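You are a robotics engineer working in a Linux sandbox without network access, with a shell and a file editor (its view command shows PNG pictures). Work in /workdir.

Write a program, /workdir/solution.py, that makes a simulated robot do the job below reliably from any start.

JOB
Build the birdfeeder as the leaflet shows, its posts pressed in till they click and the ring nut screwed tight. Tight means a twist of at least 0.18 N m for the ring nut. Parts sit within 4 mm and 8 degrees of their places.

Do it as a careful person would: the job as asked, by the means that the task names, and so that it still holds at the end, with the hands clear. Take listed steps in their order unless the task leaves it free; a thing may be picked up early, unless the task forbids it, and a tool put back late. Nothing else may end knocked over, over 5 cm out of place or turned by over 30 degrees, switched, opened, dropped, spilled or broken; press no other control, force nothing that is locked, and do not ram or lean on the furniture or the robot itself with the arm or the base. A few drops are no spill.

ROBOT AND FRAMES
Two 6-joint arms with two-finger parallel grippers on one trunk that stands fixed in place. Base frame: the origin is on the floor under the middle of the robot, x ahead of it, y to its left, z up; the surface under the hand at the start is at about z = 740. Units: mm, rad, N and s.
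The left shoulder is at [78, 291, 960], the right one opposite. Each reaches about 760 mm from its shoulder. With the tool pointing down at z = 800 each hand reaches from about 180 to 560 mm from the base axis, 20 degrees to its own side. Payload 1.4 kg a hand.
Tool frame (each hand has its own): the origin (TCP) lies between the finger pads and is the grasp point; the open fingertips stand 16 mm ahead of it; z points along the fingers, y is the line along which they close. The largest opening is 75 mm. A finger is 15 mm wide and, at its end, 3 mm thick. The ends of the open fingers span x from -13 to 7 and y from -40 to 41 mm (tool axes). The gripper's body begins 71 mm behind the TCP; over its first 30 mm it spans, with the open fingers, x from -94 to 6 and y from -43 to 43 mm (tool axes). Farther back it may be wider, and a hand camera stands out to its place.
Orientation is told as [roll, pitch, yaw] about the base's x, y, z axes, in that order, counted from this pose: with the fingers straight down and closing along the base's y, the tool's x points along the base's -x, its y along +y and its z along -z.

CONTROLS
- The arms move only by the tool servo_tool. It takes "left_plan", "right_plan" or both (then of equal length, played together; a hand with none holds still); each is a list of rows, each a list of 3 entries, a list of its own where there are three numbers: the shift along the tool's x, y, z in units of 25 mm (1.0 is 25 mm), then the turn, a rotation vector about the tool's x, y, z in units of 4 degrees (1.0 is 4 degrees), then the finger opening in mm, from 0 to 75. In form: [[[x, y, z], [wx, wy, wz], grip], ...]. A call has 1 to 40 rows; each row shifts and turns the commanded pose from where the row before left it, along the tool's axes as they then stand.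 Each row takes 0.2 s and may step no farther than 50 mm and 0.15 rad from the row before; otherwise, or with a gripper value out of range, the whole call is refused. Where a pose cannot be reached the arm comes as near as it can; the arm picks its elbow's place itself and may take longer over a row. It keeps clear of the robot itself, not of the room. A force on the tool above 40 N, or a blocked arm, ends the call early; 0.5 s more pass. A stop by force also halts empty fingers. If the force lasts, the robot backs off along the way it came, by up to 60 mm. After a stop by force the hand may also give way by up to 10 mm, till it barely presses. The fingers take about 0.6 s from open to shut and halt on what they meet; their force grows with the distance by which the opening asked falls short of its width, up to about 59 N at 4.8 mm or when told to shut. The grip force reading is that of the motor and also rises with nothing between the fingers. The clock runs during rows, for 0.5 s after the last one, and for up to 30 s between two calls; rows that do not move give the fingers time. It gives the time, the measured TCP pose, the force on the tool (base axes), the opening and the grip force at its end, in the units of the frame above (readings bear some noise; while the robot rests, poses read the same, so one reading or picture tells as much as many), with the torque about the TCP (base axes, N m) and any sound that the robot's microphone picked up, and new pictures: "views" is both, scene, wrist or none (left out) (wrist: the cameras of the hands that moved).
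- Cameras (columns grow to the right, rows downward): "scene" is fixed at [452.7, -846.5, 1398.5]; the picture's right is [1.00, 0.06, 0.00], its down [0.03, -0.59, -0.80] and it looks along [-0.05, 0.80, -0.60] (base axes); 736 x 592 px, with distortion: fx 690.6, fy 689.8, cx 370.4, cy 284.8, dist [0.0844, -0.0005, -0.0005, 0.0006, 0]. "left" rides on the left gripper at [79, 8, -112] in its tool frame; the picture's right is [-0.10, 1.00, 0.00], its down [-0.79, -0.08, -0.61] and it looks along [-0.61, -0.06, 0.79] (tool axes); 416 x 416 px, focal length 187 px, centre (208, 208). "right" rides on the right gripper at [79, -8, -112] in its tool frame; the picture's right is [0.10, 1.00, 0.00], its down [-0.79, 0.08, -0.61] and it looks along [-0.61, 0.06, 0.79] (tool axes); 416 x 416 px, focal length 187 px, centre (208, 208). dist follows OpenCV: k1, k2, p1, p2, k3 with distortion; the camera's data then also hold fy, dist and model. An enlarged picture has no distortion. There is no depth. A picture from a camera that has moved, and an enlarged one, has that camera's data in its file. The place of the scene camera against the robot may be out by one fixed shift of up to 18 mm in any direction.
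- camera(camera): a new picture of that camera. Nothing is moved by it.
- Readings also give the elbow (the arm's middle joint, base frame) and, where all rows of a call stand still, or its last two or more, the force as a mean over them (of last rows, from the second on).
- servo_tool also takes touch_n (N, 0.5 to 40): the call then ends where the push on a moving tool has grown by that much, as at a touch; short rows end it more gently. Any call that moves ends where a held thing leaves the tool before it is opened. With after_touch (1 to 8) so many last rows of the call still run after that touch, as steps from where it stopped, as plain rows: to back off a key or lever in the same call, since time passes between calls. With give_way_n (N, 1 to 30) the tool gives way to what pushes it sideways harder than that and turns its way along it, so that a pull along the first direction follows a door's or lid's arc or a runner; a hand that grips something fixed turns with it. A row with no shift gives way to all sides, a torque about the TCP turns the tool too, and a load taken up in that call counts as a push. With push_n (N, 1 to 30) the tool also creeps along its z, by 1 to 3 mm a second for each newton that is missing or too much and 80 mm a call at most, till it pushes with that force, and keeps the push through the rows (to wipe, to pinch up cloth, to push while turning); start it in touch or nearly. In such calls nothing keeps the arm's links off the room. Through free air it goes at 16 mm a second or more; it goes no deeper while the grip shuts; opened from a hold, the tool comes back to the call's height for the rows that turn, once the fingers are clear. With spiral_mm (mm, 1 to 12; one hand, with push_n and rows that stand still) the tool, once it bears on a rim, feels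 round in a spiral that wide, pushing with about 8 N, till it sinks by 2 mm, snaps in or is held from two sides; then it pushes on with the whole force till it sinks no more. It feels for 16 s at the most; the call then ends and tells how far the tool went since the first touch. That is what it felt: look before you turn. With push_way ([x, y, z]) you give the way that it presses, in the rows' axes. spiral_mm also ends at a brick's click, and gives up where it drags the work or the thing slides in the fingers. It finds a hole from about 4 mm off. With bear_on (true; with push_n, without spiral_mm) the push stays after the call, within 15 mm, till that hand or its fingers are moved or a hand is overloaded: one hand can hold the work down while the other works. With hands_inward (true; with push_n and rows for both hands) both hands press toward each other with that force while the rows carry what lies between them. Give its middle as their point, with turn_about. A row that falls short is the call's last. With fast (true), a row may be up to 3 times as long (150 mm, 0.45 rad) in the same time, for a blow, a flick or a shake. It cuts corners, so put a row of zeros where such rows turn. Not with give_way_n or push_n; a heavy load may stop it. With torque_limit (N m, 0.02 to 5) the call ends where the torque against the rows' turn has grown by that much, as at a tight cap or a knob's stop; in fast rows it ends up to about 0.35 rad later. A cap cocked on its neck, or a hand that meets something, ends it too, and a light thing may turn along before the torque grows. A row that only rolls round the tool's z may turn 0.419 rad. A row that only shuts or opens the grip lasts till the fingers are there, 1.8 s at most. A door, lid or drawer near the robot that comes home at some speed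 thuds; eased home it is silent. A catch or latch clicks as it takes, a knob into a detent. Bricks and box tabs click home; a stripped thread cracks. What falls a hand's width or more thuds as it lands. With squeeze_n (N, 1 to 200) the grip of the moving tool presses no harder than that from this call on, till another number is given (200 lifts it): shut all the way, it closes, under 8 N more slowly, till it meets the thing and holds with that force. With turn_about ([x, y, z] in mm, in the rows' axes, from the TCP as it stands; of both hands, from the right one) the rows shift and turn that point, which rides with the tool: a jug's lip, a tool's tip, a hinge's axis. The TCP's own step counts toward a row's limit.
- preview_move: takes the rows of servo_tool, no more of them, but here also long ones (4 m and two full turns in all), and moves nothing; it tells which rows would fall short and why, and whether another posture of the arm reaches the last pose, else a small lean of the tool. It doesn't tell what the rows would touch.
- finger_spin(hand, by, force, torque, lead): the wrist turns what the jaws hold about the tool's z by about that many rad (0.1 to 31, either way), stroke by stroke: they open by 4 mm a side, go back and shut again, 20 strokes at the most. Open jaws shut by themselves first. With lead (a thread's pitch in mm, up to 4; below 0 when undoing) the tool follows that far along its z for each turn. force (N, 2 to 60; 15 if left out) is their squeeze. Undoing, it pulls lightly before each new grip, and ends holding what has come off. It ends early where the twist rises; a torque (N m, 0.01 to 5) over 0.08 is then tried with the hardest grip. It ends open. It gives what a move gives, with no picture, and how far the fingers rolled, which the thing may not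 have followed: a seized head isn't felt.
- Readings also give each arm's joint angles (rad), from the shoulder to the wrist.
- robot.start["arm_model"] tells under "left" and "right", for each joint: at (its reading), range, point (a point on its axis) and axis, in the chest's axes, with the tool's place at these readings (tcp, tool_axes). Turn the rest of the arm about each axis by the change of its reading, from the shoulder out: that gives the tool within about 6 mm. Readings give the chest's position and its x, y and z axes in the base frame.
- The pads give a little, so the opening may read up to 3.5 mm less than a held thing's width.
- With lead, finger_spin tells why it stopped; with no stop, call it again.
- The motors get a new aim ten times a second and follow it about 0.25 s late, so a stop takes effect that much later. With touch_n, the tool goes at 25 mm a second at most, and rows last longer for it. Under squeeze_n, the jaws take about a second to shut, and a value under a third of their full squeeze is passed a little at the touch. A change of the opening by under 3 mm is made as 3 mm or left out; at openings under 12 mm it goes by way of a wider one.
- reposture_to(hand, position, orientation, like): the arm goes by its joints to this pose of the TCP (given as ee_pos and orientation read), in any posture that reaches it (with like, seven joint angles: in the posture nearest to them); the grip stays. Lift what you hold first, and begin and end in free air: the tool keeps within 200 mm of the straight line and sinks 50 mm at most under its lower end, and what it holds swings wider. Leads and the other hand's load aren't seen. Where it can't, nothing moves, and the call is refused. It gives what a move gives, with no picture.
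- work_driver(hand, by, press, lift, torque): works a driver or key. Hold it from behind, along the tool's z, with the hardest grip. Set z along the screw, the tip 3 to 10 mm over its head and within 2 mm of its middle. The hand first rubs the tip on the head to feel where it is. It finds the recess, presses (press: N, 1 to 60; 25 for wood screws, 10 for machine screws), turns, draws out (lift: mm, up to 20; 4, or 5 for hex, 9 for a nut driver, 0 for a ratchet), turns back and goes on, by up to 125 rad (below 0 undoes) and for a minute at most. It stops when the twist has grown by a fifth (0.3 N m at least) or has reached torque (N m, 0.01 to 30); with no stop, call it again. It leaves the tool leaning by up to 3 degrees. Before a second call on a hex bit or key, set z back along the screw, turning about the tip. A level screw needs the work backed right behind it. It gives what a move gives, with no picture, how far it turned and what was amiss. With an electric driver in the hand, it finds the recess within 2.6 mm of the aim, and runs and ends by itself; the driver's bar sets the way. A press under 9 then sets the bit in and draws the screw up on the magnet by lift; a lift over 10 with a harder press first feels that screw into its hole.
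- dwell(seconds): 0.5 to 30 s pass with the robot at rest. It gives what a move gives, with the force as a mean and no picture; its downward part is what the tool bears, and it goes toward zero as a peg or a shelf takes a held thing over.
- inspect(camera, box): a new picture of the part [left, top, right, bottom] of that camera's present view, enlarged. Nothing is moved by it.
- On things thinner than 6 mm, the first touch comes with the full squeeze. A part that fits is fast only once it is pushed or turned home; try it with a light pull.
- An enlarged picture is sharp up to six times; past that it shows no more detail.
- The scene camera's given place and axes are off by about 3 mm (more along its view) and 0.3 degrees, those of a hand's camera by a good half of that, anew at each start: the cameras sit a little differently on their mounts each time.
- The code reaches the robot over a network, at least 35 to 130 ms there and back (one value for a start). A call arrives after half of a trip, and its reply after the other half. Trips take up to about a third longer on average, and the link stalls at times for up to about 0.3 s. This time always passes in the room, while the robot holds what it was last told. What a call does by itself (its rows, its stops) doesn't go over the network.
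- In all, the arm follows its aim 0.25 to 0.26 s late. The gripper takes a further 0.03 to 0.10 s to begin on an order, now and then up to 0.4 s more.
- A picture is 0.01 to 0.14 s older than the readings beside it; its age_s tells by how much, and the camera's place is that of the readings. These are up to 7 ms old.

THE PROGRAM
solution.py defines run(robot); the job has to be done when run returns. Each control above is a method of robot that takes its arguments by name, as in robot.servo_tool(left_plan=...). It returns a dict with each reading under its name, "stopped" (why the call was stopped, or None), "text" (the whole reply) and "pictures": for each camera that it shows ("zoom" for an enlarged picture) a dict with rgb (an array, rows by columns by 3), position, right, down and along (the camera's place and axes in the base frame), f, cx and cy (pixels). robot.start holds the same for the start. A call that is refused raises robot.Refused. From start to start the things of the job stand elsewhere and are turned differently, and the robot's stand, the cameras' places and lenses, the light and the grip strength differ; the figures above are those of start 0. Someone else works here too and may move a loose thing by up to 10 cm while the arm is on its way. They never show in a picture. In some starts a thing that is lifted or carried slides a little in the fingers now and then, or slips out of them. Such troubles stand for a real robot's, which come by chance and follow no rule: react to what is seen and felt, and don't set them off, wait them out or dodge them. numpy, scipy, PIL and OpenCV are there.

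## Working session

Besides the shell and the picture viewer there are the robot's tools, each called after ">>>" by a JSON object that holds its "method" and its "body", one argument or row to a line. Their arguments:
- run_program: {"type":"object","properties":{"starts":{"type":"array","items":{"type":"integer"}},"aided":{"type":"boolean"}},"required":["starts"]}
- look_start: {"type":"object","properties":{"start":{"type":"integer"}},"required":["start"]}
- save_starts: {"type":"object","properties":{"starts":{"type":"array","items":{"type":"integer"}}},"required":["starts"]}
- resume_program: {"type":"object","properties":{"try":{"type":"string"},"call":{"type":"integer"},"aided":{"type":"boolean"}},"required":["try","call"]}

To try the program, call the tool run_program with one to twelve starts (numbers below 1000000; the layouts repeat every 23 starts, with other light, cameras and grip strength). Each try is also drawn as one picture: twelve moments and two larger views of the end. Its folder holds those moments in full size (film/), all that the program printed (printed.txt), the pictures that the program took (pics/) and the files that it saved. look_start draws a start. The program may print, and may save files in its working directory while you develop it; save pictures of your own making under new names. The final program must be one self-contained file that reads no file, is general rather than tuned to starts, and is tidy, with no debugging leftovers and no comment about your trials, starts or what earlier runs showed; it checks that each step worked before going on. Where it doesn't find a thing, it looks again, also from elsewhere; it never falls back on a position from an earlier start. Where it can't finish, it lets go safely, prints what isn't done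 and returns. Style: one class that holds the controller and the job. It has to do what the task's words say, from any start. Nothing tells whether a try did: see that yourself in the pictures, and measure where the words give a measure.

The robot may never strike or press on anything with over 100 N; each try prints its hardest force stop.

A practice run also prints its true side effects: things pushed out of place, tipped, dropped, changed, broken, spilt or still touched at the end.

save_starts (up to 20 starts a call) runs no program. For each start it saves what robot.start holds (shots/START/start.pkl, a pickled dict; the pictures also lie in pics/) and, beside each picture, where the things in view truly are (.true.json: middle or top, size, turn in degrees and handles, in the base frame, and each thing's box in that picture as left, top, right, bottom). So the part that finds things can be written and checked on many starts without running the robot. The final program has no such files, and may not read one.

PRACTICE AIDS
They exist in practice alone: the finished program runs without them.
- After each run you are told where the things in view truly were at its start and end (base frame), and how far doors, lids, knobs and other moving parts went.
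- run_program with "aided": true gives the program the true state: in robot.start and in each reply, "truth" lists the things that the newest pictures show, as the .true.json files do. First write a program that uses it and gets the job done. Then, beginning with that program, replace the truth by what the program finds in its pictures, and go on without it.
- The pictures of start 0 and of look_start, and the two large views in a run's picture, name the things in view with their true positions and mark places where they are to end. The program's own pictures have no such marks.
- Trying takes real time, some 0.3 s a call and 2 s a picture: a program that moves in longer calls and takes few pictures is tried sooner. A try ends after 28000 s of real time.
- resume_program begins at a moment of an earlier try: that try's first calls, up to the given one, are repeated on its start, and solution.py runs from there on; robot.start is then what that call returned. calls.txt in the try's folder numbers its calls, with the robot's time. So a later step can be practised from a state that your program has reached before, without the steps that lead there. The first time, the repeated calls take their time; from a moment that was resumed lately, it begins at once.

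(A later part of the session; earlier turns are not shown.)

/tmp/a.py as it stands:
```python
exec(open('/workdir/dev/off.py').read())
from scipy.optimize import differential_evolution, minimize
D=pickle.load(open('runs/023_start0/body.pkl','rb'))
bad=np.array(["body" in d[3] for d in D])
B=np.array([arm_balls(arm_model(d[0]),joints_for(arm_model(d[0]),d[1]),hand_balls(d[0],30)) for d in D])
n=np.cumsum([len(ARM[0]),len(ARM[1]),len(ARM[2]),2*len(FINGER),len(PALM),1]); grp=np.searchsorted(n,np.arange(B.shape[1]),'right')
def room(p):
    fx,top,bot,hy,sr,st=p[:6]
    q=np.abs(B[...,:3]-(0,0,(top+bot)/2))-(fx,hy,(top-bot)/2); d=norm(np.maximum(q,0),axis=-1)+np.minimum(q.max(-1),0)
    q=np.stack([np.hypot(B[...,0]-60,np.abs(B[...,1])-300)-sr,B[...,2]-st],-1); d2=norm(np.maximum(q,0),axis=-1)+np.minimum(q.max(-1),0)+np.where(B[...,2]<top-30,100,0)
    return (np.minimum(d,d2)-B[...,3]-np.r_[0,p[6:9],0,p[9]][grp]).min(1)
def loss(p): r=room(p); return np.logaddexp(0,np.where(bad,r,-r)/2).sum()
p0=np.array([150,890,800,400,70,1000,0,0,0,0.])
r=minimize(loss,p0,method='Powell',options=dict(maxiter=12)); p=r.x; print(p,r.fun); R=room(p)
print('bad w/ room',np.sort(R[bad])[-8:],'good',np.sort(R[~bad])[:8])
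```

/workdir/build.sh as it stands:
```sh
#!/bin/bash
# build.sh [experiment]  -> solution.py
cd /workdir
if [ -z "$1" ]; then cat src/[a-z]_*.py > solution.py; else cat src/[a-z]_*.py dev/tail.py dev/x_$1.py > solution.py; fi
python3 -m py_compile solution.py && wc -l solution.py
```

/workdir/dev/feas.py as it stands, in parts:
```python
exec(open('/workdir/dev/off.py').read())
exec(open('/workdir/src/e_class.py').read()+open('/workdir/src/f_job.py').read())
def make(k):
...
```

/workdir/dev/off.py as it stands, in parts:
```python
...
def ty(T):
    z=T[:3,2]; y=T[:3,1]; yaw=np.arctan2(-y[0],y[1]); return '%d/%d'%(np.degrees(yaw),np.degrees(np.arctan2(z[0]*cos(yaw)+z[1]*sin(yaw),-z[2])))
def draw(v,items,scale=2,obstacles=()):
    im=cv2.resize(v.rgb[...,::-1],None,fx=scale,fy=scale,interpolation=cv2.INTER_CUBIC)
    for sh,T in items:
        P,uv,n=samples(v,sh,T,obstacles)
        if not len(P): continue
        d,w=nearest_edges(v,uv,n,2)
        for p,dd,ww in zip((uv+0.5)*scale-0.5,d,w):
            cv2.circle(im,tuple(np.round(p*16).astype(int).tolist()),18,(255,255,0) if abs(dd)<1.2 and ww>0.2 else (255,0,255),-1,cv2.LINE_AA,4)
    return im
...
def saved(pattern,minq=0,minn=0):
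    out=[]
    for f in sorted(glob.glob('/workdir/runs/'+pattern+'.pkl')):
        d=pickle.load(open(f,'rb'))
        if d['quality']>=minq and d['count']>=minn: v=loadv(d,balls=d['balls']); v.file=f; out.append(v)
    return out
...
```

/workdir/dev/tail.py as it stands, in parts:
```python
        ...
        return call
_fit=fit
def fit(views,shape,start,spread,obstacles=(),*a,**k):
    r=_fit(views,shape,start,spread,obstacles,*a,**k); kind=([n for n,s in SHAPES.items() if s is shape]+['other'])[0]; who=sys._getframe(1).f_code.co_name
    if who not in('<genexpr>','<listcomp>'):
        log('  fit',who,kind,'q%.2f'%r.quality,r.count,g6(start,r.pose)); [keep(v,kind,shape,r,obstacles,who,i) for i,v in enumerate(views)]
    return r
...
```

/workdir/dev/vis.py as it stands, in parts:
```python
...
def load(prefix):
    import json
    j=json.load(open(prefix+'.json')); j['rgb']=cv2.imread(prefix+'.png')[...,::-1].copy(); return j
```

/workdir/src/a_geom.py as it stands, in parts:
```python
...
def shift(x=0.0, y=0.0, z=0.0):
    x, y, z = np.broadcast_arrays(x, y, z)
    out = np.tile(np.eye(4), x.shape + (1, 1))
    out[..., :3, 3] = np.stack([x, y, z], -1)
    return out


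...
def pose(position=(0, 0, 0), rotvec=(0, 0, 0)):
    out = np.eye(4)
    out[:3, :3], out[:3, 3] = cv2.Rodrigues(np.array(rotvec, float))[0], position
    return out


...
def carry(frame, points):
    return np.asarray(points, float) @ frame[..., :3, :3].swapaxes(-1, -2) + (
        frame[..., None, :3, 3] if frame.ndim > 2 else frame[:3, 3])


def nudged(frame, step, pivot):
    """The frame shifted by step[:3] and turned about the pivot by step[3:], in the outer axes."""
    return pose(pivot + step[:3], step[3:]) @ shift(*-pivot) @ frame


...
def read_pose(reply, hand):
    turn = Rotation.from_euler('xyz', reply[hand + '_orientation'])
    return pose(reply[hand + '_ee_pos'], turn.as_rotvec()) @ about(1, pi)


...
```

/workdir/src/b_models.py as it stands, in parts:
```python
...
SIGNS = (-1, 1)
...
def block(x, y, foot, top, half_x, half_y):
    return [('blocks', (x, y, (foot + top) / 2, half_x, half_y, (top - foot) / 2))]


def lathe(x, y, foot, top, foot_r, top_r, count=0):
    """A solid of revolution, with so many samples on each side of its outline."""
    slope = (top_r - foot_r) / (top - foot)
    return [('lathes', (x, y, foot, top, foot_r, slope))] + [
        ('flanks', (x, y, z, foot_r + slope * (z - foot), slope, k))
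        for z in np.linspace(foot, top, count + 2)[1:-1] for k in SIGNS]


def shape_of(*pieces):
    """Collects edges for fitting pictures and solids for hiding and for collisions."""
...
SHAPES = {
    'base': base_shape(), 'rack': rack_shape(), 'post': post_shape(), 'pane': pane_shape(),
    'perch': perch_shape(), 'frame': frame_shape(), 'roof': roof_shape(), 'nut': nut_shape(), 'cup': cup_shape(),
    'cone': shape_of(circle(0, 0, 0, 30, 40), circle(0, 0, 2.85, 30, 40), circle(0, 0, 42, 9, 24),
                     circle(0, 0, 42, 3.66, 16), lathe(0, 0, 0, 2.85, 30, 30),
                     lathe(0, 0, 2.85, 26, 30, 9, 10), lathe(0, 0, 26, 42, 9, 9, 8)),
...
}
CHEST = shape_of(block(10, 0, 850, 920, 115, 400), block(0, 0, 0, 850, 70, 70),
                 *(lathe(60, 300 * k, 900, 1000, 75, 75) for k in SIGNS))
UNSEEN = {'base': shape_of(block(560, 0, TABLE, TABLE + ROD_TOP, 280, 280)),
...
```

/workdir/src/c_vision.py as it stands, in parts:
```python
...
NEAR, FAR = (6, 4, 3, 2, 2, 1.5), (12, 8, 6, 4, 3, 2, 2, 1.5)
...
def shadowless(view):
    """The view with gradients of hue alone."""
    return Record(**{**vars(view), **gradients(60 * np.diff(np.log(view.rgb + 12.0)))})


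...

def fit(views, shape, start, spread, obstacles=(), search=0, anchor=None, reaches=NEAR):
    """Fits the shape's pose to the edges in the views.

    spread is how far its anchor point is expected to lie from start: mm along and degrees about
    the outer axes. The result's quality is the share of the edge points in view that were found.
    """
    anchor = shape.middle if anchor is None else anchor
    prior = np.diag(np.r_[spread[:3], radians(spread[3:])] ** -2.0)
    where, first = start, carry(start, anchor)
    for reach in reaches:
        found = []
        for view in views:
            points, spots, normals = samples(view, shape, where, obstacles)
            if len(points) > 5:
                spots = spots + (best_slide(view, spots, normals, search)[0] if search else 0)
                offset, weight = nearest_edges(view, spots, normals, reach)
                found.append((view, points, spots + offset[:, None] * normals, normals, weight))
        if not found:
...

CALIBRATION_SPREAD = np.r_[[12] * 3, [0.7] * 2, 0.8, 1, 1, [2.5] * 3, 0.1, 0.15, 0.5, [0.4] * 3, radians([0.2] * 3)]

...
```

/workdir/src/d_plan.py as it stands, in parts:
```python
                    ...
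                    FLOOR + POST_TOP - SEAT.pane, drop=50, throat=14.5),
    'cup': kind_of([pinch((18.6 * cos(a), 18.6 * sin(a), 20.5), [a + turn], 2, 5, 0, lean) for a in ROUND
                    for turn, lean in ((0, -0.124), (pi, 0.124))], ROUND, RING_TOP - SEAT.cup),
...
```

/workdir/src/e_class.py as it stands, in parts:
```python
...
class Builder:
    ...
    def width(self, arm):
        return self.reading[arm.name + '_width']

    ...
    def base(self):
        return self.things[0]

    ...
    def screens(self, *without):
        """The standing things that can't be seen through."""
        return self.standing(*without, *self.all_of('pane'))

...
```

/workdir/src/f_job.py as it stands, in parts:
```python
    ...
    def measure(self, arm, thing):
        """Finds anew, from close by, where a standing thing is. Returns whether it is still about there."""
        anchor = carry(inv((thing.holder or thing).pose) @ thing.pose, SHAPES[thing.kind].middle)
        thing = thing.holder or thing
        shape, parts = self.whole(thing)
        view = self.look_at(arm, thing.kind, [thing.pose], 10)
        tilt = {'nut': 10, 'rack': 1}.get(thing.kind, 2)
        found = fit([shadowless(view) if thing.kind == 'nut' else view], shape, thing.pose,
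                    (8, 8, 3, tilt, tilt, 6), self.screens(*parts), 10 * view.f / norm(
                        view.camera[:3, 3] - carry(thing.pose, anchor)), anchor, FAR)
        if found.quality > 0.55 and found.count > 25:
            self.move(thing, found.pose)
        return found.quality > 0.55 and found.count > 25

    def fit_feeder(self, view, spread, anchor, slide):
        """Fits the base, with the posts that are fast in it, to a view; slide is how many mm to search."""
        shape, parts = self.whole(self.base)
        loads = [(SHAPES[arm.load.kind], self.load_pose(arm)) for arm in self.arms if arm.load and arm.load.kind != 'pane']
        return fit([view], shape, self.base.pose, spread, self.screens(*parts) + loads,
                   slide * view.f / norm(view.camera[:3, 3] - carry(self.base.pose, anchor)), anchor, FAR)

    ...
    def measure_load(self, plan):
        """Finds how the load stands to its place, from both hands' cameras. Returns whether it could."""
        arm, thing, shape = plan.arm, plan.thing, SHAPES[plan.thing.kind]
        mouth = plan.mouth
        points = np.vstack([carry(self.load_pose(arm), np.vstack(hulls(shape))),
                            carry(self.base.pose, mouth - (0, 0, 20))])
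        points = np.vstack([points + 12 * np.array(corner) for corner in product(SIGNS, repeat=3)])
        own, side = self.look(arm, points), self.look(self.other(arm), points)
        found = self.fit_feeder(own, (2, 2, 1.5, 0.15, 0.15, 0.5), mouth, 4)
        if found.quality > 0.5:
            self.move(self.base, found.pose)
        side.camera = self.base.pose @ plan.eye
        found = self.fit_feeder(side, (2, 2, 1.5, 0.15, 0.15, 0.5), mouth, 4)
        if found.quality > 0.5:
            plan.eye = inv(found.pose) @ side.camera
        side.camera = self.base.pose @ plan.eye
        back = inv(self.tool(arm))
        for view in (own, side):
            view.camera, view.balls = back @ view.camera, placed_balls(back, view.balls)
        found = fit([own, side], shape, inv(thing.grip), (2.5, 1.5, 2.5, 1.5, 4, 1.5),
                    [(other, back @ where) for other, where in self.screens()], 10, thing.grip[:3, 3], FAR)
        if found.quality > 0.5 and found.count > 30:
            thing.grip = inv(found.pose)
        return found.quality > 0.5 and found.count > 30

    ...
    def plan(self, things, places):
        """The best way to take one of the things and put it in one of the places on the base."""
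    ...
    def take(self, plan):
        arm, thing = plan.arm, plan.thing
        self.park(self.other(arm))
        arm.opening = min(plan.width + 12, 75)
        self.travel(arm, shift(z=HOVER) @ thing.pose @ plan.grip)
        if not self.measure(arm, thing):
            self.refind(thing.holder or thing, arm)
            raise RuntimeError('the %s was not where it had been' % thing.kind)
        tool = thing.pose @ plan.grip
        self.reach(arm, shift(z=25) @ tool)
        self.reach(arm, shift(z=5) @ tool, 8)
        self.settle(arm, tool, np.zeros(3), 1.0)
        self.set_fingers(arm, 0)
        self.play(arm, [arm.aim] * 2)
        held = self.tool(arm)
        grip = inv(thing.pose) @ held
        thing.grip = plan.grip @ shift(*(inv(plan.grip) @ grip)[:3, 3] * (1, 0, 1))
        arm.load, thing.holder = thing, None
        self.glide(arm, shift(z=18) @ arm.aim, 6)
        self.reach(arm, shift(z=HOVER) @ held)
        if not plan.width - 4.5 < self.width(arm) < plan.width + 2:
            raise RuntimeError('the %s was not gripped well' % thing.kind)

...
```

```bash
cd /workdir && cat >> /tmp/a.py <<'E'
for p in ([176,868,775,467,60,1000,0,0,0,0],[176,868,775,467,60,1000,0,0,0,-15],[180,872,740,470,65,1000,0,0,0,-15],[170,865,740,460,65,1000,0,0,0,-5]):
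    R=room(np.array(p,float)); print(p,'missed',(R[bad]>1).sum(),np.sort(R[bad])[-4:],'overcautious',(R[~bad]<1).sum(),(R[~bad]<-10).sum())
p=np.array([176,868,775,467,60,1000,0,0,0,-15.])
fx,top,bot,hy,sr,st=p[:6]
q=np.abs(B[...,:3]-(0,0,(top+bot)/2))-(fx,hy,(top-bot)/2); d=norm(np.maximum(q,0),axis=-1)+np.minimum(q.max(-1),0)-B[...,3]
for g in range(6): print(g,'bad by',(d[bad][:,grp==g].min(1)<5).sum(),'good violating',np.sort(d[~bad][:,grp==g].min(1))[:6])
E
sed -i 's/^r=minimize.*$//; s/^print(.bad w.*$//' /tmp/a.py; python3 /tmp/a.py
```

```text
[176, 868, 775, 467, 60, 1000, 0, 0, 0, 0] missed 7 [2.33 3.46 3.5  4.11] overcautious 43 16
[176, 868, 775, 467, 60, 1000, 0, 0, 0, -15] missed 7 [2.33 3.46 3.5  4.11] overcautious 18 3
[180, 872, 740, 470, 65, 1000, 0, 0, 0, -15] missed 0 [-1.94 -1.84 -1.48 -0.53] overcautious 39 4
[170, 865, 740, 460, 65, 1000, 0, 0, 0, -5] missed 16 [ 8.99  9.89 10.15 10.73] overcautious 20 0
0 bad by 0 good violating [ 88.77  95.93  96.    98.62  98.88 101.28]
1 bad by 0 good violating [17.55 21.72 34.05 38.73 40.42 41.34]
2 bad by 2 good violating [-10.91  19.55  21.83  23.72  32.27  36.05]
3 bad by 59 good violating [-12.54  -6.93  -5.48  -4.02  -3.72  -2.24]
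4 bad by 78 good violating [-13.99  -7.39  -0.5    1.33   1.63   1.84]
5 bad by 48 good violating [-17.87 -17.   -16.   -15.79 -15.59 -15.4 ]
```

```bash
cd /workdir && python3 - <<'E'
def sub(f,a,b):
    s=open(f).read(); assert a in s,(f,a); open(f,'w').write(s.replace(a,b,1))
sub('src/b_models.py','''CHEST = shape_of(block(10, 0, 850, 920, 115, 400), block(0, 0, 0, 850, 70, 70),
                 *(lathe(60, 300 * k, 900, 1000, 75, 75) for k in SIGNS))''','''CHEST = shape_of(block(0, 0, 770, 872, 180, 470), *(lathe(60, 300 * k, 850, 1000, 75, 75) for k in SIGNS))''')
sub('dev/tail.py',"kind=([n for n,s in SHAPES.items() if s is shape]+['other'])[0]","kind=([n for n,s in SHAPES.items() if np.allclose(s.low,shape.low)]+['other'])[0]")
E
export OMP_NUM_THREADS=1; (python3 dev/feas.py 0 1 2 3 4 5 > /tmp/f1.txt &  python3 dev/feas.py 6 7 8 9 10 11 > /tmp/f2.txt; wait); cat /tmp/f1.txt /tmp/f2.txt | cut -c1-330; ./build.sh job
```

```text
0 [435. 100.] -90 cone: l-24(6)^54 | post: r35(13) l65(12) r35(13) r35(13) | pane: l54(11)^12 l54(11)^12 r45(11)^12 r45(10)^25 | cup: l-12(13) r45(12) | perch: l35(11) l0(12) r45(11) r12(6) | frame: l-11(11) | roof: l24(13) | washer: l12(10) 2s
1 [513.  71.] -102 cone: l54(4)^82 | post: l65(8) r45(13) r65(12) r35(13) | pane: FAIL[[471.0, -183.0], [471.0, -307.0], [523.0, -183.0], [523.0, -307.0]] l65(8)^25 r45(8)^12 r45(5)^38 | cup: l-12(13) l55(12) | perch: r54(10) l24(13) r24(13) r12(4) | frame: l45(10) | roof: l35(13) | washer: l24(10) 2s
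2 [464. 138.] 79 cone: l-24(5)^54 | post: l45(9) r45(13) r78(9) r35(13) | pane: r65(10)^12 l65(10)^12 l54(11)^12 r54(11)^12 | cup: l-12(13) l-12(13) | perch: l-26(1) l24(13) l0(12) r25(5) | frame: l-11(10) | roof: l35(13) | washer: l24(10) 2s
3 [440.   4.] 178 cone: l54(4)^82 | post: l78(9) r35(13) r11(14) r35(13) | pane: l54(11)^12 r45(11)^12 r35(10)^25 r45(11)^12 | cup: l45(12) r45(12) | perch: r35(11) r35(12) r0(12) r12(6) | frame: l45(9) | roof: l35(13) | washer: l24(10) 1s
4 [453. 140.] -83 cone: l-24(6)^54 | post: r54(12) l45(13) r35(13) r45(13) | pane: l54(11)^12 l54(11)^12 l65(10)^12 l54(11)^12 | cup: r-25(13) l-25(13) | perch: l24(13) r24(13) l0(11) r0(5) | frame: l-11(10) | roof: l35(13) | washer: l11(10) 2s
5 [430.  62.] 95 cone: l54(4)^82 | post: r35(13) r55(8) r35(13) r35(13) | pane: l54(11)^12 l54(11)^12 r45(8)^25 r35(9)^38 | cup: r45(12) l55(12) | perch: l24(13) r24(13) l45(11) r12(6) | frame: l45(10) | roof: l45(12) | washer: l24(10) 2s
6 [479. -10.] 91 cone: l55(4)^82 | post: r35(13) r54(8) r35(13) r35(13) | pane: l65(10)^12 r45(11)^12 r35(9)^25 r45(11)^12 | cup: r-12(12) l55(12) | perch: r54(6) r0(12) r45(11) r0(6) | frame: l45(10) | roof: l35(13) | washer: r24(10) 2s
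7 [350.  23.] -91 cone: l-24(6)^54 | post: r11(12) r11(14) r11(14) r35(13) | pane: l54(11)^12 r45(11)^12 l65(10)^12 r45(11)^12 | cup: l-12(13) r-25(13) | perch: l24(13) r24(13) r24(13) r45(11) | frame: l45(10) | roof: l24(13) | washer: l11(10) 2s
8 [450.  31.] -98 cone: l54(4)^82 | post: l78(8) r35(13) r35(13) r35(13) | pane: l65(10)^12 l65(8)^25 r35(9)^25 r35(7)^25 | cup: l-12(13) r-25(13) | perch: r45(11) l24(13) r24(13) r24(13) | frame: l-11(11) | roof: l35(13) | washer: l24(10) 2s
9 [418. -60.] 175 cone: r-24(4)^54 | post: r11(13) r11(14) r11(14) r35(13) | pane: r35(10)^25 r35(10)^25 r35(10)^25 r24(10)^38 | cup: l55(12) l-12(13) | perch: r24(13) l24(13) r0(12) r45(11) | frame: r45(10) | roof: l35(13) | washer: r-11(6) 2s
10 [364.  47.] -92 cone: l-24(5)^54 | post: l65(12) r11(14) r11(14) r35(13) | pane: l54(11)^12 l45(10)^25 r35(9)^38 r24(10)^38 | cup: l55(12) r45(12) | perch: r24(13) r35(12) r45(11) FAIL[[213.0, -82.0]] | frame: l45(10) | roof: l35(13) | washer: l11(10) 2s
11 [415.   9.] -89 cone: l54(4)^82 | post: r11(14) r24(11) r35(13) r11(14) | pane: l54(11)^12 l54(11)^12 r45(11)^12 r45(10)^12 | cup: r-25(13) l-12(13) | perch: l24(13) r24(13) r24(13) r0(12) | frame: l45(9) | roof: l35(13) | washer: l-24(8) 2s
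1566 solution.py
```

>>> {"method": "resume_program", "body": {
  "try": "022_start0",
  "call": 469
}}

```text
start 0: the program ran to its end; ended at 716 s after 3 calls; force stops 0; side effects: none; picture: runs/024_start0/film.png
truly, at the start (base frame, mm): birdfeeder base middle [435.0, 100.0, 851.0], turned -90.0 degrees; seed cone middle [310.0, 356.0, 761.0], turned 91.0 degrees; amber pane middle [468.0, -137.0, 798.0], turned -91.0 degrees; bird perch middle [251.0, -178.0, 761.0], turned -146.0 degrees; amber pane middle [467.0, -261.0, 798.0], turned -91.0 degrees; bird perch middle [589.0, 35.0, 761.0], turned -104.0 degrees; amber pane middle [416.0, -137.0, 798.0], turned -91.0 degrees; bird perch middle [252.0, 0.0, 761.0], turned -43.0 degrees; amber pane middle [415.0, -261.0, 798.0], turned -91.0 degrees; bird perch middle [654.0, -365.0, 761.0], turned -112.0 degrees; jelly cup middle [609.0, 178.0, 753.0], turned 144.0 degrees; jelly cup middle [259.0, 202.0, 753.0], turned -123.0 degrees; top frame middle [291.0, 491.0, 746.0], turned -169.0 degrees; birdfeeder roof middle [606.0, 424.0, 773.0], turned -77.0 degrees; roof washer middle [252.0, 98.0, 742.0], turned 177.0 degrees; corner post middle [526.0, -95.0, 812.0], turned -91.0 degrees
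truly, at the end (base frame, mm): birdfeeder base middle [437.0, 102.0, 851.0], turned -90.0 degrees; seed cone middle [437.0, 102.0, 769.0], turned 166.0 degrees; amber pane middle [437.0, 147.0, 818.0], turned 0.0 degrees; bird perch middle [251.0, -178.0, 761.0], turned -146.0 degrees; amber pane middle [392.0, 103.0, 818.0], turned -90.0 degrees; bird perch middle [589.0, 35.0, 761.0], turned -104.0 degrees; amber pane middle [482.0, 101.0, 818.0], turned -91.0 degrees; bird perch middle [252.0, 0.0, 761.0], turned -43.0 degrees; amber pane middle [436.0, 57.0, 818.0], turned 180.0 degrees; bird perch middle [654.0, -365.0, 761.0], turned -112.0 degrees; jelly cup middle [609.0, 178.0, 753.0], turned 144.0 degrees; jelly cup middle [259.0, 202.0, 753.0], turned -123.0 degrees; top frame middle [291.0, 491.0, 746.0], turned -169.0 degrees; birdfeeder roof middle [606.0, 424.0, 773.0], turned -77.0 degrees; roof washer middle [252.0, 98.0, 742.0], turned 177.0 degrees; corner post middle [482.0, 147.0, 816.0], turned 180.0 degrees
EXC
```

```bash
cd /workdir; cat > sl.sh <<'E'
#!/bin/bash
# short log
cut -c1-170 runs/$1/log.txt | grep -v "fit_feeder\|measure_load $\|-> None\|CHECKPOINT lined\|line_up\|offset\|watch $\|take $\|plan  $\|^  \|lower $\|let_go $" | sed 's/ lag.*//; s/ [0-9]*w\]/]/; s/  */ /g'
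E
chmod +x sl.sh; ./sl.sh 024_start0 | head -20; tail -12 runs/024_start0/log.txt
```

```text
[469 707s] resumed 022_start0 469 706.5 [array([-0.2, -0.1, 0.1]), array([ 0.4, -0.3, 0.4])]
[469 707s] plan right v12.5 [265.28 200.17] -28/-12/6 -> [ 79. -79.] 165/-11/6 rel 0.0 grip [ -7.86 -18.64 32.31]
[472 716s] fit measure cup q0.38 32 [-5.74 1.52 -2.02 -1.08 0.59 2.13]
[472 716s] Traceback (most recent call last):
ZeroDivisionError: division by zero

[472 716s] CHECKPOINT exc
  File "solution.py", line 1510, in g
    try: r=f(self,*a,**k)
           ~^^^^^^^^^^^^^
  File "solution.py", line 1366, in take
    self.refind(thing.holder or thing, arm)
    ~~~~~~~~~~~^^^^^^^^^^^^^^^^^^^^^^^^^^^^
  File "solution.py", line 1558, in <lambda>
    if resumed: Builder.refind=lambda *a: 1/0
                                          ~^~
ZeroDivisionError: division by zero

[472 716s 245w] CHECKPOINT exc
```

```bash
cd /workdir && cat > sv.py <<'E'
# sv.py pattern [scale] : raw + overlay montage of saved fits
exec(open('/workdir/dev/off.py').read())
V=[v for p in sys.argv[1:] for v in saved(p)]; ims=[]
for v in V[:12]:
    sh=SHAPES.get(v.kind,SHAPES['base']); s=2 if len(V)<3 else 1.3 if len(V)<7 else 1
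    im=draw(v,[(sh,v.pose)],s,[(SHAPES[k],w) for k,w in getattr(v,'obstacles',[]) if k in SHAPES]); cv2.putText(im,v.file.split('/')[-1][:-4]+' %.2f'%v.quality,(3,12),0,0.42,(0,255,0)); ims.append(im)
    if len(V)==1: ims.append(cv2.resize(v.rgb[...,::-1],None,fx=s,fy=s,interpolation=cv2.INTER_CUBIC))
c=min(len(ims),2 if len(V)<3 else 3 if len(V)<7 else 4); ims+=[ims[0]*0]*(-len(ims)%c)
cv2.imwrite('pics/a.png',np.vstack([np.hstack(ims[i:i+c]) for i in range(0,len(ims),c)]))
E
python3 sv.py '024_start0/v/0472*' '022_start0/v/0472*'
```

```text
(no output)
```

View /workdir/pics/a.png

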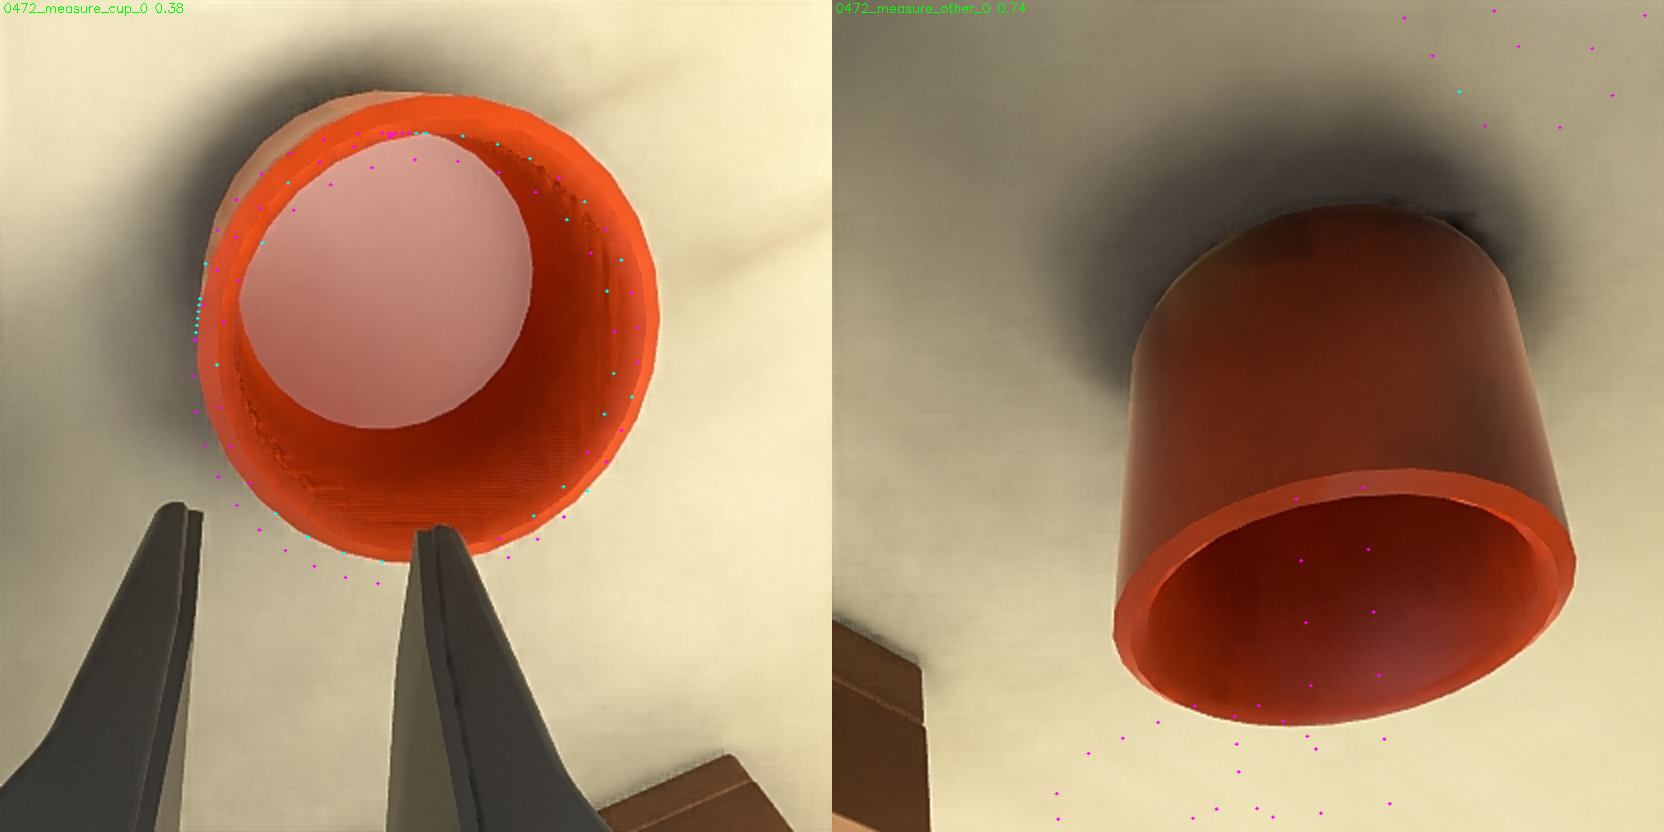

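```bash
cd /workdir && python3 - <<'E'
def sub(f,a,b):
    s=open(f).read(); assert a in s,(f,a); open(f,'w').write(s.replace(a,b,1))
sub('src/c_vision.py','''CALIBRATION_SPREAD =''','''def locate(views, shape, start, spread, obstacles, anchor, slide, enough=0.82):
    """Fits from several beginnings, up to slide mm off, till a fit is good enough. Returns the best."""
    camera = views[0].camera
    scale = views[0].f / norm(camera[:3, 3] - carry(start, anchor))
    best = fit(views, shape, start, spread, obstacles, slide * scale, anchor, FAR)
    for k in range(14):
        if best.quality > enough:
            break
        step = camera[:3, :2] @ (cos(2.4 * k), sin(2.4 * k)) * slide * np.sqrt(k / 13)
        found = fit(views, shape, start, spread, obstacles, min(slide / 4 * scale, 12), anchor, FAR, shift(*step) @ start)
        best = max(best, found, key=lambda result: result.count * result.quality)
    return best


CALIBRATION_SPREAD =''')
sub('src/c_vision.py',"anchor=None, reaches=NEAR):","anchor=None, reaches=NEAR, where=None):")
sub('src/c_vision.py',"    where, first = start, carry(start, anchor)\n","    where, first = start if where is None else where, carry(start, anchor)\n")
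E
cat > /tmp/a.py <<'E'
exec(open('/workdir/dev/off.py').read())
V=saved('024_start0/v/0472*')+saved('020_start*/v/*measure_cone*')[:3]+saved('0*_start[0126]/v/*_id_cup*',0.8)[:4]+saved('0*_start[0126]/v/*_id_perch*',0.8)[:4]+saved('0*_start[0126]/v/*_id_washer*',0.8)[:3]+saved('0*_start[0126]/v/*_id_frame*',0.8)[:2]+saved('0*_start[0126]/v/*_id_roof*',0.6)[:2]
R=np.random.default_rng(0)
for v in V:
    sh=SHAPES[v.kind]; sp=(8,8,3,2,2,6); ref=locate([v],sh,v.pose,sp,[],sh.middle,10,1); n=[0,0]; t0=time.time()
    for i in range(10):
        s=nudged(ref.pose,np.r_[R.normal(size=3)*(4,4,2),radians(R.normal(size=3)*(0.7,0.7,2))],ref.pose[:3,3])
        for j,e in enumerate((0,0.82)):
            r=locate([v],sh,s,sp,[],sh.middle,10,e); n[j]+=norm(carry(r.pose,sh.middle)-carry(ref.pose,sh.middle))<1.5
    print(v.file[-32:],'q%.2f'%ref.quality,n,'%.1fs'%(time.time()-t0))
E
OMP_NUM_THREADS=1 python3 /tmp/a.py
```

```text
_start0/v/0472_measure_cup_0.pkl q0.70 [np.int64(7), np.int64(9)] 3.3s
start0/v/0119_measure_cone_0.pkl q0.99 [np.int64(7), np.int64(7)] 1.0s
start1/v/0125_measure_cone_0.pkl q1.00 [np.int64(9), np.int64(9)] 1.1s
start2/v/0113_measure_cone_0.pkl q0.98 [np.int64(9), np.int64(9)] 1.2s
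uns/013_start0/v/0062_id_cup.pkl q0.81 [np.int64(9), np.int64(9)] 2.7s
uns/015_start0/v/0074_id_cup.pkl q0.84 [np.int64(10), np.int64(10)] 0.9s
s/020_start2/v/0066_id_cup_0.pkl q0.83 [np.int64(9), np.int64(10)] 1.4s
s/013_start0/v/0050_id_perch.pkl q0.92 [np.int64(9), np.int64(10)] 0.6s
s/013_start0/v/0051_id_perch.pkl q0.88 [np.int64(6), np.int64(6)] 0.6s
s/013_start0/v/0063_id_perch.pkl q0.91 [np.int64(10), np.int64(10)] 0.5s
s/013_start1/v/0051_id_perch.pkl q0.89 [np.int64(10), np.int64(10)] 0.7s
/012_start1/v/0183_id_washer.pkl q0.98 [np.int64(1), np.int64(1)] 0.4s
/013_start0/v/0054_id_washer.pkl q0.99 [np.int64(8), np.int64(9)] 0.6s
/013_start1/v/0059_id_washer.pkl q0.98 [np.int64(7), np.int64(7)] 0.4s
s/012_start1/v/0257_id_frame.pkl q0.98 [np.int64(10), np.int64(10)] 0.5s
s/013_start0/v/0098_id_frame.pkl q0.96 [np.int64(9), np.int64(10)] 0.8s
ns/012_start1/v/0178_id_roof.pkl q0.81 [np.int64(8), np.int64(8)] 0.8s
ns/013_start0/v/0047_id_roof.pkl q0.88 [np.int64(4), np.int64(6)] 1.2s
```

```bash
cd /workdir && python3 - <<'E'
def sub(f,a,b):
    s=open(f).read(); assert a in s,(f,a); open(f,'w').write(s.replace(a,b,1))
sub('src/f_job.py','''        found = fit([shadowless(view) if thing.kind == 'nut' else view], shape, thing.pose,
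                    (8, 8, 3, tilt, tilt, 6), self.screens(*parts), 10 * view.f / norm(
                        view.camera[:3, 3] - carry(thing.pose, anchor)), anchor, FAR)''','''        found = locate([shadowless(view) if thing.kind == 'nut' else view], shape, thing.pose,
                       (8, 8, 3, tilt, tilt, 6), self.screens(*parts), anchor, 12)''')
sub('src/f_job.py','''        return fit([view], shape, self.base.pose, spread, self.screens(*parts) + loads,
                   slide * view.f / norm(view.camera[:3, 3] - carry(self.base.pose, anchor)), anchor, FAR)''','''        return locate([view], shape, self.base.pose, spread, self.screens(*parts) + loads, anchor, slide, 0.7)''')
sub('src/f_job.py','''        found = fit([own, side], shape, inv(thing.grip), (2.5, 1.5, 2.5, 1.5, 4, 1.5),
                    [(other, back @ where) for other, where in self.screens()], 10, thing.grip[:3, 3], FAR)''','''        found = locate([own, side], shape, inv(thing.grip), (2.5, 1.5, 2.5, 1.5, 4, 1.5),
                       [(other, back @ where) for other, where in self.screens()], thing.grip[:3, 3], 4, 0.7)''')
s=open('dev/tail.py').read()
s=s.replace('''_fit=fit
def fit(views,shape,start,spread,obstacles=(),*a,**k):
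    r=_fit(views,shape,start,spread,obstacles,*a,**k); kind''','''_fit=fit; _locate=locate
def locate(views,shape,start,spread,obstacles=(),*a,**k):
    r=_locate(views,shape,start,spread,obstacles,*a,**k); kind''')
open('dev/tail.py','w').write(s)
E
./build.sh job
```

```text
1578 solution.py
```

>>> {"method": "resume_program", "body": {
  "try": "022_start0",
  "call": 469
}}

```text
start 0: the program ran to its end; ended at 730 s after 14 calls; force stops 0; side effects: birds cup is still touched; picture: runs/025_start0/film.png
truly, at the start (base frame, mm): birdfeeder base middle [435.0, 100.0, 851.0], turned -90.0 degrees; seed cone middle [310.0, 356.0, 761.0], turned 91.0 degrees; amber pane middle [468.0, -137.0, 798.0], turned -91.0 degrees; bird perch middle [251.0, -178.0, 761.0], turned -146.0 degrees; amber pane middle [467.0, -261.0, 798.0], turned -91.0 degrees; bird perch middle [589.0, 35.0, 761.0], turned -104.0 degrees; amber pane middle [416.0, -137.0, 798.0], turned -91.0 degrees; bird perch middle [252.0, 0.0, 761.0], turned -43.0 degrees; amber pane middle [415.0, -261.0, 798.0], turned -91.0 degrees; bird perch middle [654.0, -365.0, 761.0], turned -112.0 degrees; jelly cup middle [609.0, 178.0, 753.0], turned 144.0 degrees; jelly cup middle [259.0, 202.0, 753.0], turned -123.0 degrees; top frame middle [291.0, 491.0, 746.0], turned -169.0 degrees; birdfeeder roof middle [606.0, 424.0, 773.0], turned -77.0 degrees; roof washer middle [252.0, 98.0, 742.0], turned 177.0 degrees; corner post middle [526.0, -95.0, 812.0], turned -91.0 degrees
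truly, at the end (base frame, mm): birdfeeder base middle [437.0, 102.0, 851.0], turned -90.0 degrees; seed cone middle [437.0, 102.0, 769.0], turned 166.0 degrees; amber pane middle [437.0, 147.0, 818.0], turned 0.0 degrees; bird perch middle [251.0, -178.0, 761.0], turned -146.0 degrees; amber pane middle [392.0, 103.0, 818.0], turned -90.0 degrees; bird perch middle [589.0, 35.0, 761.0], turned -104.0 degrees; amber pane middle [482.0, 101.0, 818.0], turned -91.0 degrees; bird perch middle [252.0, 0.0, 761.0], turned -43.0 degrees; amber pane middle [436.0, 57.0, 818.0], turned 180.0 degrees; bird perch middle [654.0, -365.0, 761.0], turned -112.0 degrees; jelly cup middle [609.0, 178.0, 753.0], turned 144.0 degrees; jelly cup middle [262.0, 198.0, 801.0], turned -125.0 degrees; top frame middle [291.0, 491.0, 746.0], turned -169.0 degrees; birdfeeder roof middle [606.0, 424.0, 773.0], turned -77.0 degrees; roof washer middle [252.0, 98.0, 742.0], turned 177.0 degrees; corner post middle [482.0, 147.0, 816.0], turned 180.0 degrees
EXC
```

```bash
cd /workdir && ./sl.sh 025_start0 | head -20
```

```text
[469 707s] resumed 022_start0 469 706.5 [array([0., 0., 0.]), array([ 0.6, -0.3, 0.3])]
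[469 707s] plan right v12.5 [265.28 200.17] -28/-12/6 -> [ 79. -79.] 165/-11/6 rel 0.0 grip [ -7.86 -18.64 32.31]
[472 716s] fit measure cup q0.78 62 [-9.17 3.35 3.29 0.65 1.22 -0.01]
[483 730s] take RAISED the cup was not gripped well
[483 730s] Traceback (most recent call last):
RuntimeError: the cup was not gripped well

[483 730s] CHECKPOINT exc
```

```bash
cd /workdir && cat > mv.py <<'E'
exec(open('/workdir/dev/off.py').read())
M=pickle.load(open('runs/%s/moves.pkl'%sys.argv[1],'rb')); h=sys.argv[2]; lo,hi=int(sys.argv[3]),int(sys.argv[4])
for x in M:
    r=x['r']
    if lo<=x['n']<=hi and h+'_ee_pos' in r: print(x['n'],r['t'],r[h+'_ee_pos'],ty(read_pose(r,h)),'F',r[h+'_contact_force'],'T',r[h+'_torque'],'w',r[h+'_width'],r[h+'_finger_force'],{k:v for k,v in x['k'].items() if 'plan' not in k},r.get('stopped') or '',r.get('heard') or '')
E
python3 mv.py 025_start0 right 473 490
```

```text
473 717.9 [251.1, 187.5, 804.8] -31/-13 F [0.6, -0.8, 1.3] T [-0.07, -0.01, -0.04] w 14.0 0.1 {}  
474 719.1 [250.5, 187.4, 784.4] -31/-13 F [-0.3, 0.6, 1.5] T [-0.06, 0.0, 0.0] w 14.0 0.0 {}  
475 720.3 [250.7, 188.9, 777.9] -31/-13 F [0.6, 1.7, 1.7] T [-0.04, -0.03, 0.0] w 14.0 0.1 {}  
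476 721.6 [250.7, 187.9, 776.4] -31/-13 F [-3.1, -3.5, 0.7] T [0.04, -0.01, -0.04] w 14.0 0.0 {}  
477 722.8 [250.9, 187.0, 775.9] -31/-13 F [1.6, 3.7, -0.3] T [0.0, -0.02, 0.0] w 14.0 0.1 {}  
478 724.1 [250.5, 187.0, 776.1] -31/-13 F [3.1, 4.9, -0.9] T [0.03, 0.01, 0.0] w 14.0 0.3 {}  
479 725.3 [252.7, 186.4, 778.7] -31/-13 F [-3.3, -4.2, 0.5] T [0.02, -0.01, 0.05] w 14.0 0.0 {}  
480 726.4 [251.9, 187.1, 779.2] -31/-13 F [2.3, 3.2, 1.8] T [-0.04, -0.04, 0.03] w 5.5 59.0 {'squeeze_n': 200}  
481 727.4 [251.9, 187.1, 779.2] -31/-13 F [1.1, 2.8, 1.8] T [-0.06, -0.07, 0.02] w 5.5 59.4 {}  
482 728.8 [251.7, 185.9, 792.9] -31/-12 F [3.0, 4.0, -1.8] T [0.04, 0.03, 0.03] w 5.5 59.0 {}  
483 729.9 [252.2, 186.7, 827.7] -31/-12 F [-0.1, 0.2, -1.4] T [0.03, -0.02, 0.03] w 5.5 58.6 {}  
```

```bash
cd /workdir && python3 - <<'E'
def sub(f,a,b):
    s=open(f).read(); assert a in s,(f,a); open(f,'w').write(s.replace(a,b,1))
sub('src/d_plan.py',"[a + turn], 2, 5, 0, lean)","[a + turn], 5.5, 5, 0, lean)")
sub('src/f_job.py',"plan.width - 4.5 < self.width(arm) < plan.width + 2:","max(plan.width - 4.5, 1) < self.width(arm) < plan.width + 3:")
E
./build.sh job
```

```text
1578 solution.py
```

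>>> {"method": "resume_program", "body": {
  "try": "022_start0",
  "call": 469
}}

```text
start 0: the program ran to its end; ended at 790 s after 49 calls; force stops 0; side effects: birds cup is still touched; picture: runs/026_start0/film.png
truly, at the start (base frame, mm): birdfeeder base middle [435.0, 100.0, 851.0], turned -90.0 degrees; seed cone middle [310.0, 356.0, 761.0], turned 91.0 degrees; amber pane middle [468.0, -137.0, 798.0], turned -91.0 degrees; bird perch middle [251.0, -178.0, 761.0], turned -146.0 degrees; amber pane middle [467.0, -261.0, 798.0], turned -91.0 degrees; bird perch middle [589.0, 35.0, 761.0], turned -104.0 degrees; amber pane middle [416.0, -137.0, 798.0], turned -91.0 degrees; bird perch middle [252.0, 0.0, 761.0], turned -43.0 degrees; amber pane middle [415.0, -261.0, 798.0], turned -91.0 degrees; bird perch middle [654.0, -365.0, 761.0], turned -112.0 degrees; jelly cup middle [609.0, 178.0, 753.0], turned 144.0 degrees; jelly cup middle [259.0, 202.0, 753.0], turned -123.0 degrees; top frame middle [291.0, 491.0, 746.0], turned -169.0 degrees; birdfeeder roof middle [606.0, 424.0, 773.0], turned -77.0 degrees; roof washer middle [252.0, 98.0, 742.0], turned 177.0 degrees; corner post middle [526.0, -95.0, 812.0], turned -91.0 degrees
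truly, at the end (base frame, mm): birdfeeder base middle [437.0, 102.0, 851.0], turned -90.0 degrees; seed cone middle [437.0, 102.0, 769.0], turned 166.0 degrees; amber pane middle [437.0, 147.0, 818.0], turned 0.0 degrees; bird perch middle [251.0, -178.0, 761.0], turned -146.0 degrees; amber pane middle [392.0, 103.0, 818.0], turned -90.0 degrees; bird perch middle [589.0, 35.0, 761.0], turned -104.0 degrees; amber pane middle [482.0, 101.0, 818.0], turned -91.0 degrees; bird perch middle [252.0, 0.0, 761.0], turned -43.0 degrees; amber pane middle [436.0, 57.0, 818.0], turned 180.0 degrees; bird perch middle [654.0, -365.0, 761.0], turned -112.0 degrees; jelly cup middle [364.0, 186.0, 781.0], turned -28.0 degrees; jelly cup middle [358.0, 25.0, 761.0], turned -123.0 degrees; top frame middle [291.0, 491.0, 746.0], turned -169.0 degrees; birdfeeder roof middle [606.0, 424.0, 773.0], turned -77.0 degrees; roof washer middle [252.0, 98.0, 742.0], turned 177.0 degrees; corner post middle [482.0, 147.0, 816.0], turned 180.0 degrees
EXC
```

```bash
cd /workdir && ./sl.sh 026_start0 | head -50; python3 sv.py '026_start0/v/*load*'
```

```text
[469 707s] resumed 022_start0 469 706.5 [array([0., 0., 0.]), array([ 0.6, -0.3, 0.3])]
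[469 707s] plan right v12.7 [265.28 200.17] 76/45/7 -> [ 79. -79.] 75/45/7 rel 0.0 grip [ 17.68 -11.26 31.67]
[472 713s] fit measure cup q0.70 70 [-8.47 3.36 3.1 0.29 -0.13 -0.02]
[479 722s] held 4.8 [-0.95 0. -0.47 -0. 0. 0. ]
[482 730s] eye [-154.37 145.19 171.37] -43/38/0
[485 730s] fit measure_load cup q0.69 119 [-0.72 -1.42 -0.55 -1.55 -2.05 1.66]
[485 730s] seen True [-3.18 0.5 29.73] rot [ 2.61 1.72 -0.77] F [-1.7, 0.3, 1.1]
[486 737s] glide<reach [-1.4 -0.92 17.36] rot [0.28 0.42 0.16] F [-3.0, -1.7, 0.9]
[488 737s] fit measure_load cup q0.68 116 [ 0.22 -0.22 -0.08 0.12 0.27 -0.1 ]
[488 737s] seen True [ 0.41 0.3 17.41] rot [-0.14 0.37 -0.1 ] F [-3.0, -1.7, 0.9]
[488 737s] enter 
[489 740s] creep<settle [-0.12 -0.32 10.44] rot [-0.08 0.18 -0.03] F [-0.8, -1.4, 1.6]
[490 742s] glide<enter [ 0.51 -0.03 0.96] rot [-0.08 0.19 -0.03] F [0.9, -0.2, 1.1]
[491 743s] glide<reach [-1.1 0.05 -0.64] rot [ 0.21 0.02 -0.01] F [-3.1, -4.0, 6.4]
[494 747s] glide<reach [-0.3 -0.32 26.74] rot [ 0.23 -0. -0.01] F [0.0, -0.1, -2.4]
[495 747s] CHECKPOINT placed cup
[495 747s] plan left v12.8 [617.82 173.91] -123/-25/7 -> [-79. -79.] 75/-25/7 rel 0.0 grip [-19.73 6.01 32.44]
[498 758s] fit measure cup q0.64 39 [-1.87 0.84 0.93 0.17 0.18 0. ]
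[509 772s] held 6.2 [ 1.18 0. 2.05 0. -0. -0. ]
[512 785s] eye [ -68.16 -327.25 175.19] 78/49/0
[515 785s] fit measure_load cup q0.24 36 [ 2.44 -2.31 -3.5 -0.25 4.3 -0.11]
[515 785s] seen False [-4.63 -7.22 25.66] rot [ 0.36 -0.46 0.55] F [-0.5, 0.7, 1.6]
[516 789s] glide<reach [-3.43 0.21 14.68] rot [ 0.24 -0.36 0.04] F [-2.8, 1.5, 0.7]
[518 789s] fit measure_load cup q0.24 34 [ 1.95 -4.97 -2. 0.52 -0.68 -0.57]
[518 789s] seen False [-2.01 0.08 14.83] rot [ 0.29 -0.34 -0.23] F [-2.8, 1.5, 0.7]
[518 789s] Traceback (most recent call last):
RuntimeError: the cup cannot be seen in the hand

[518 789s] CHECKPOINT exc
```

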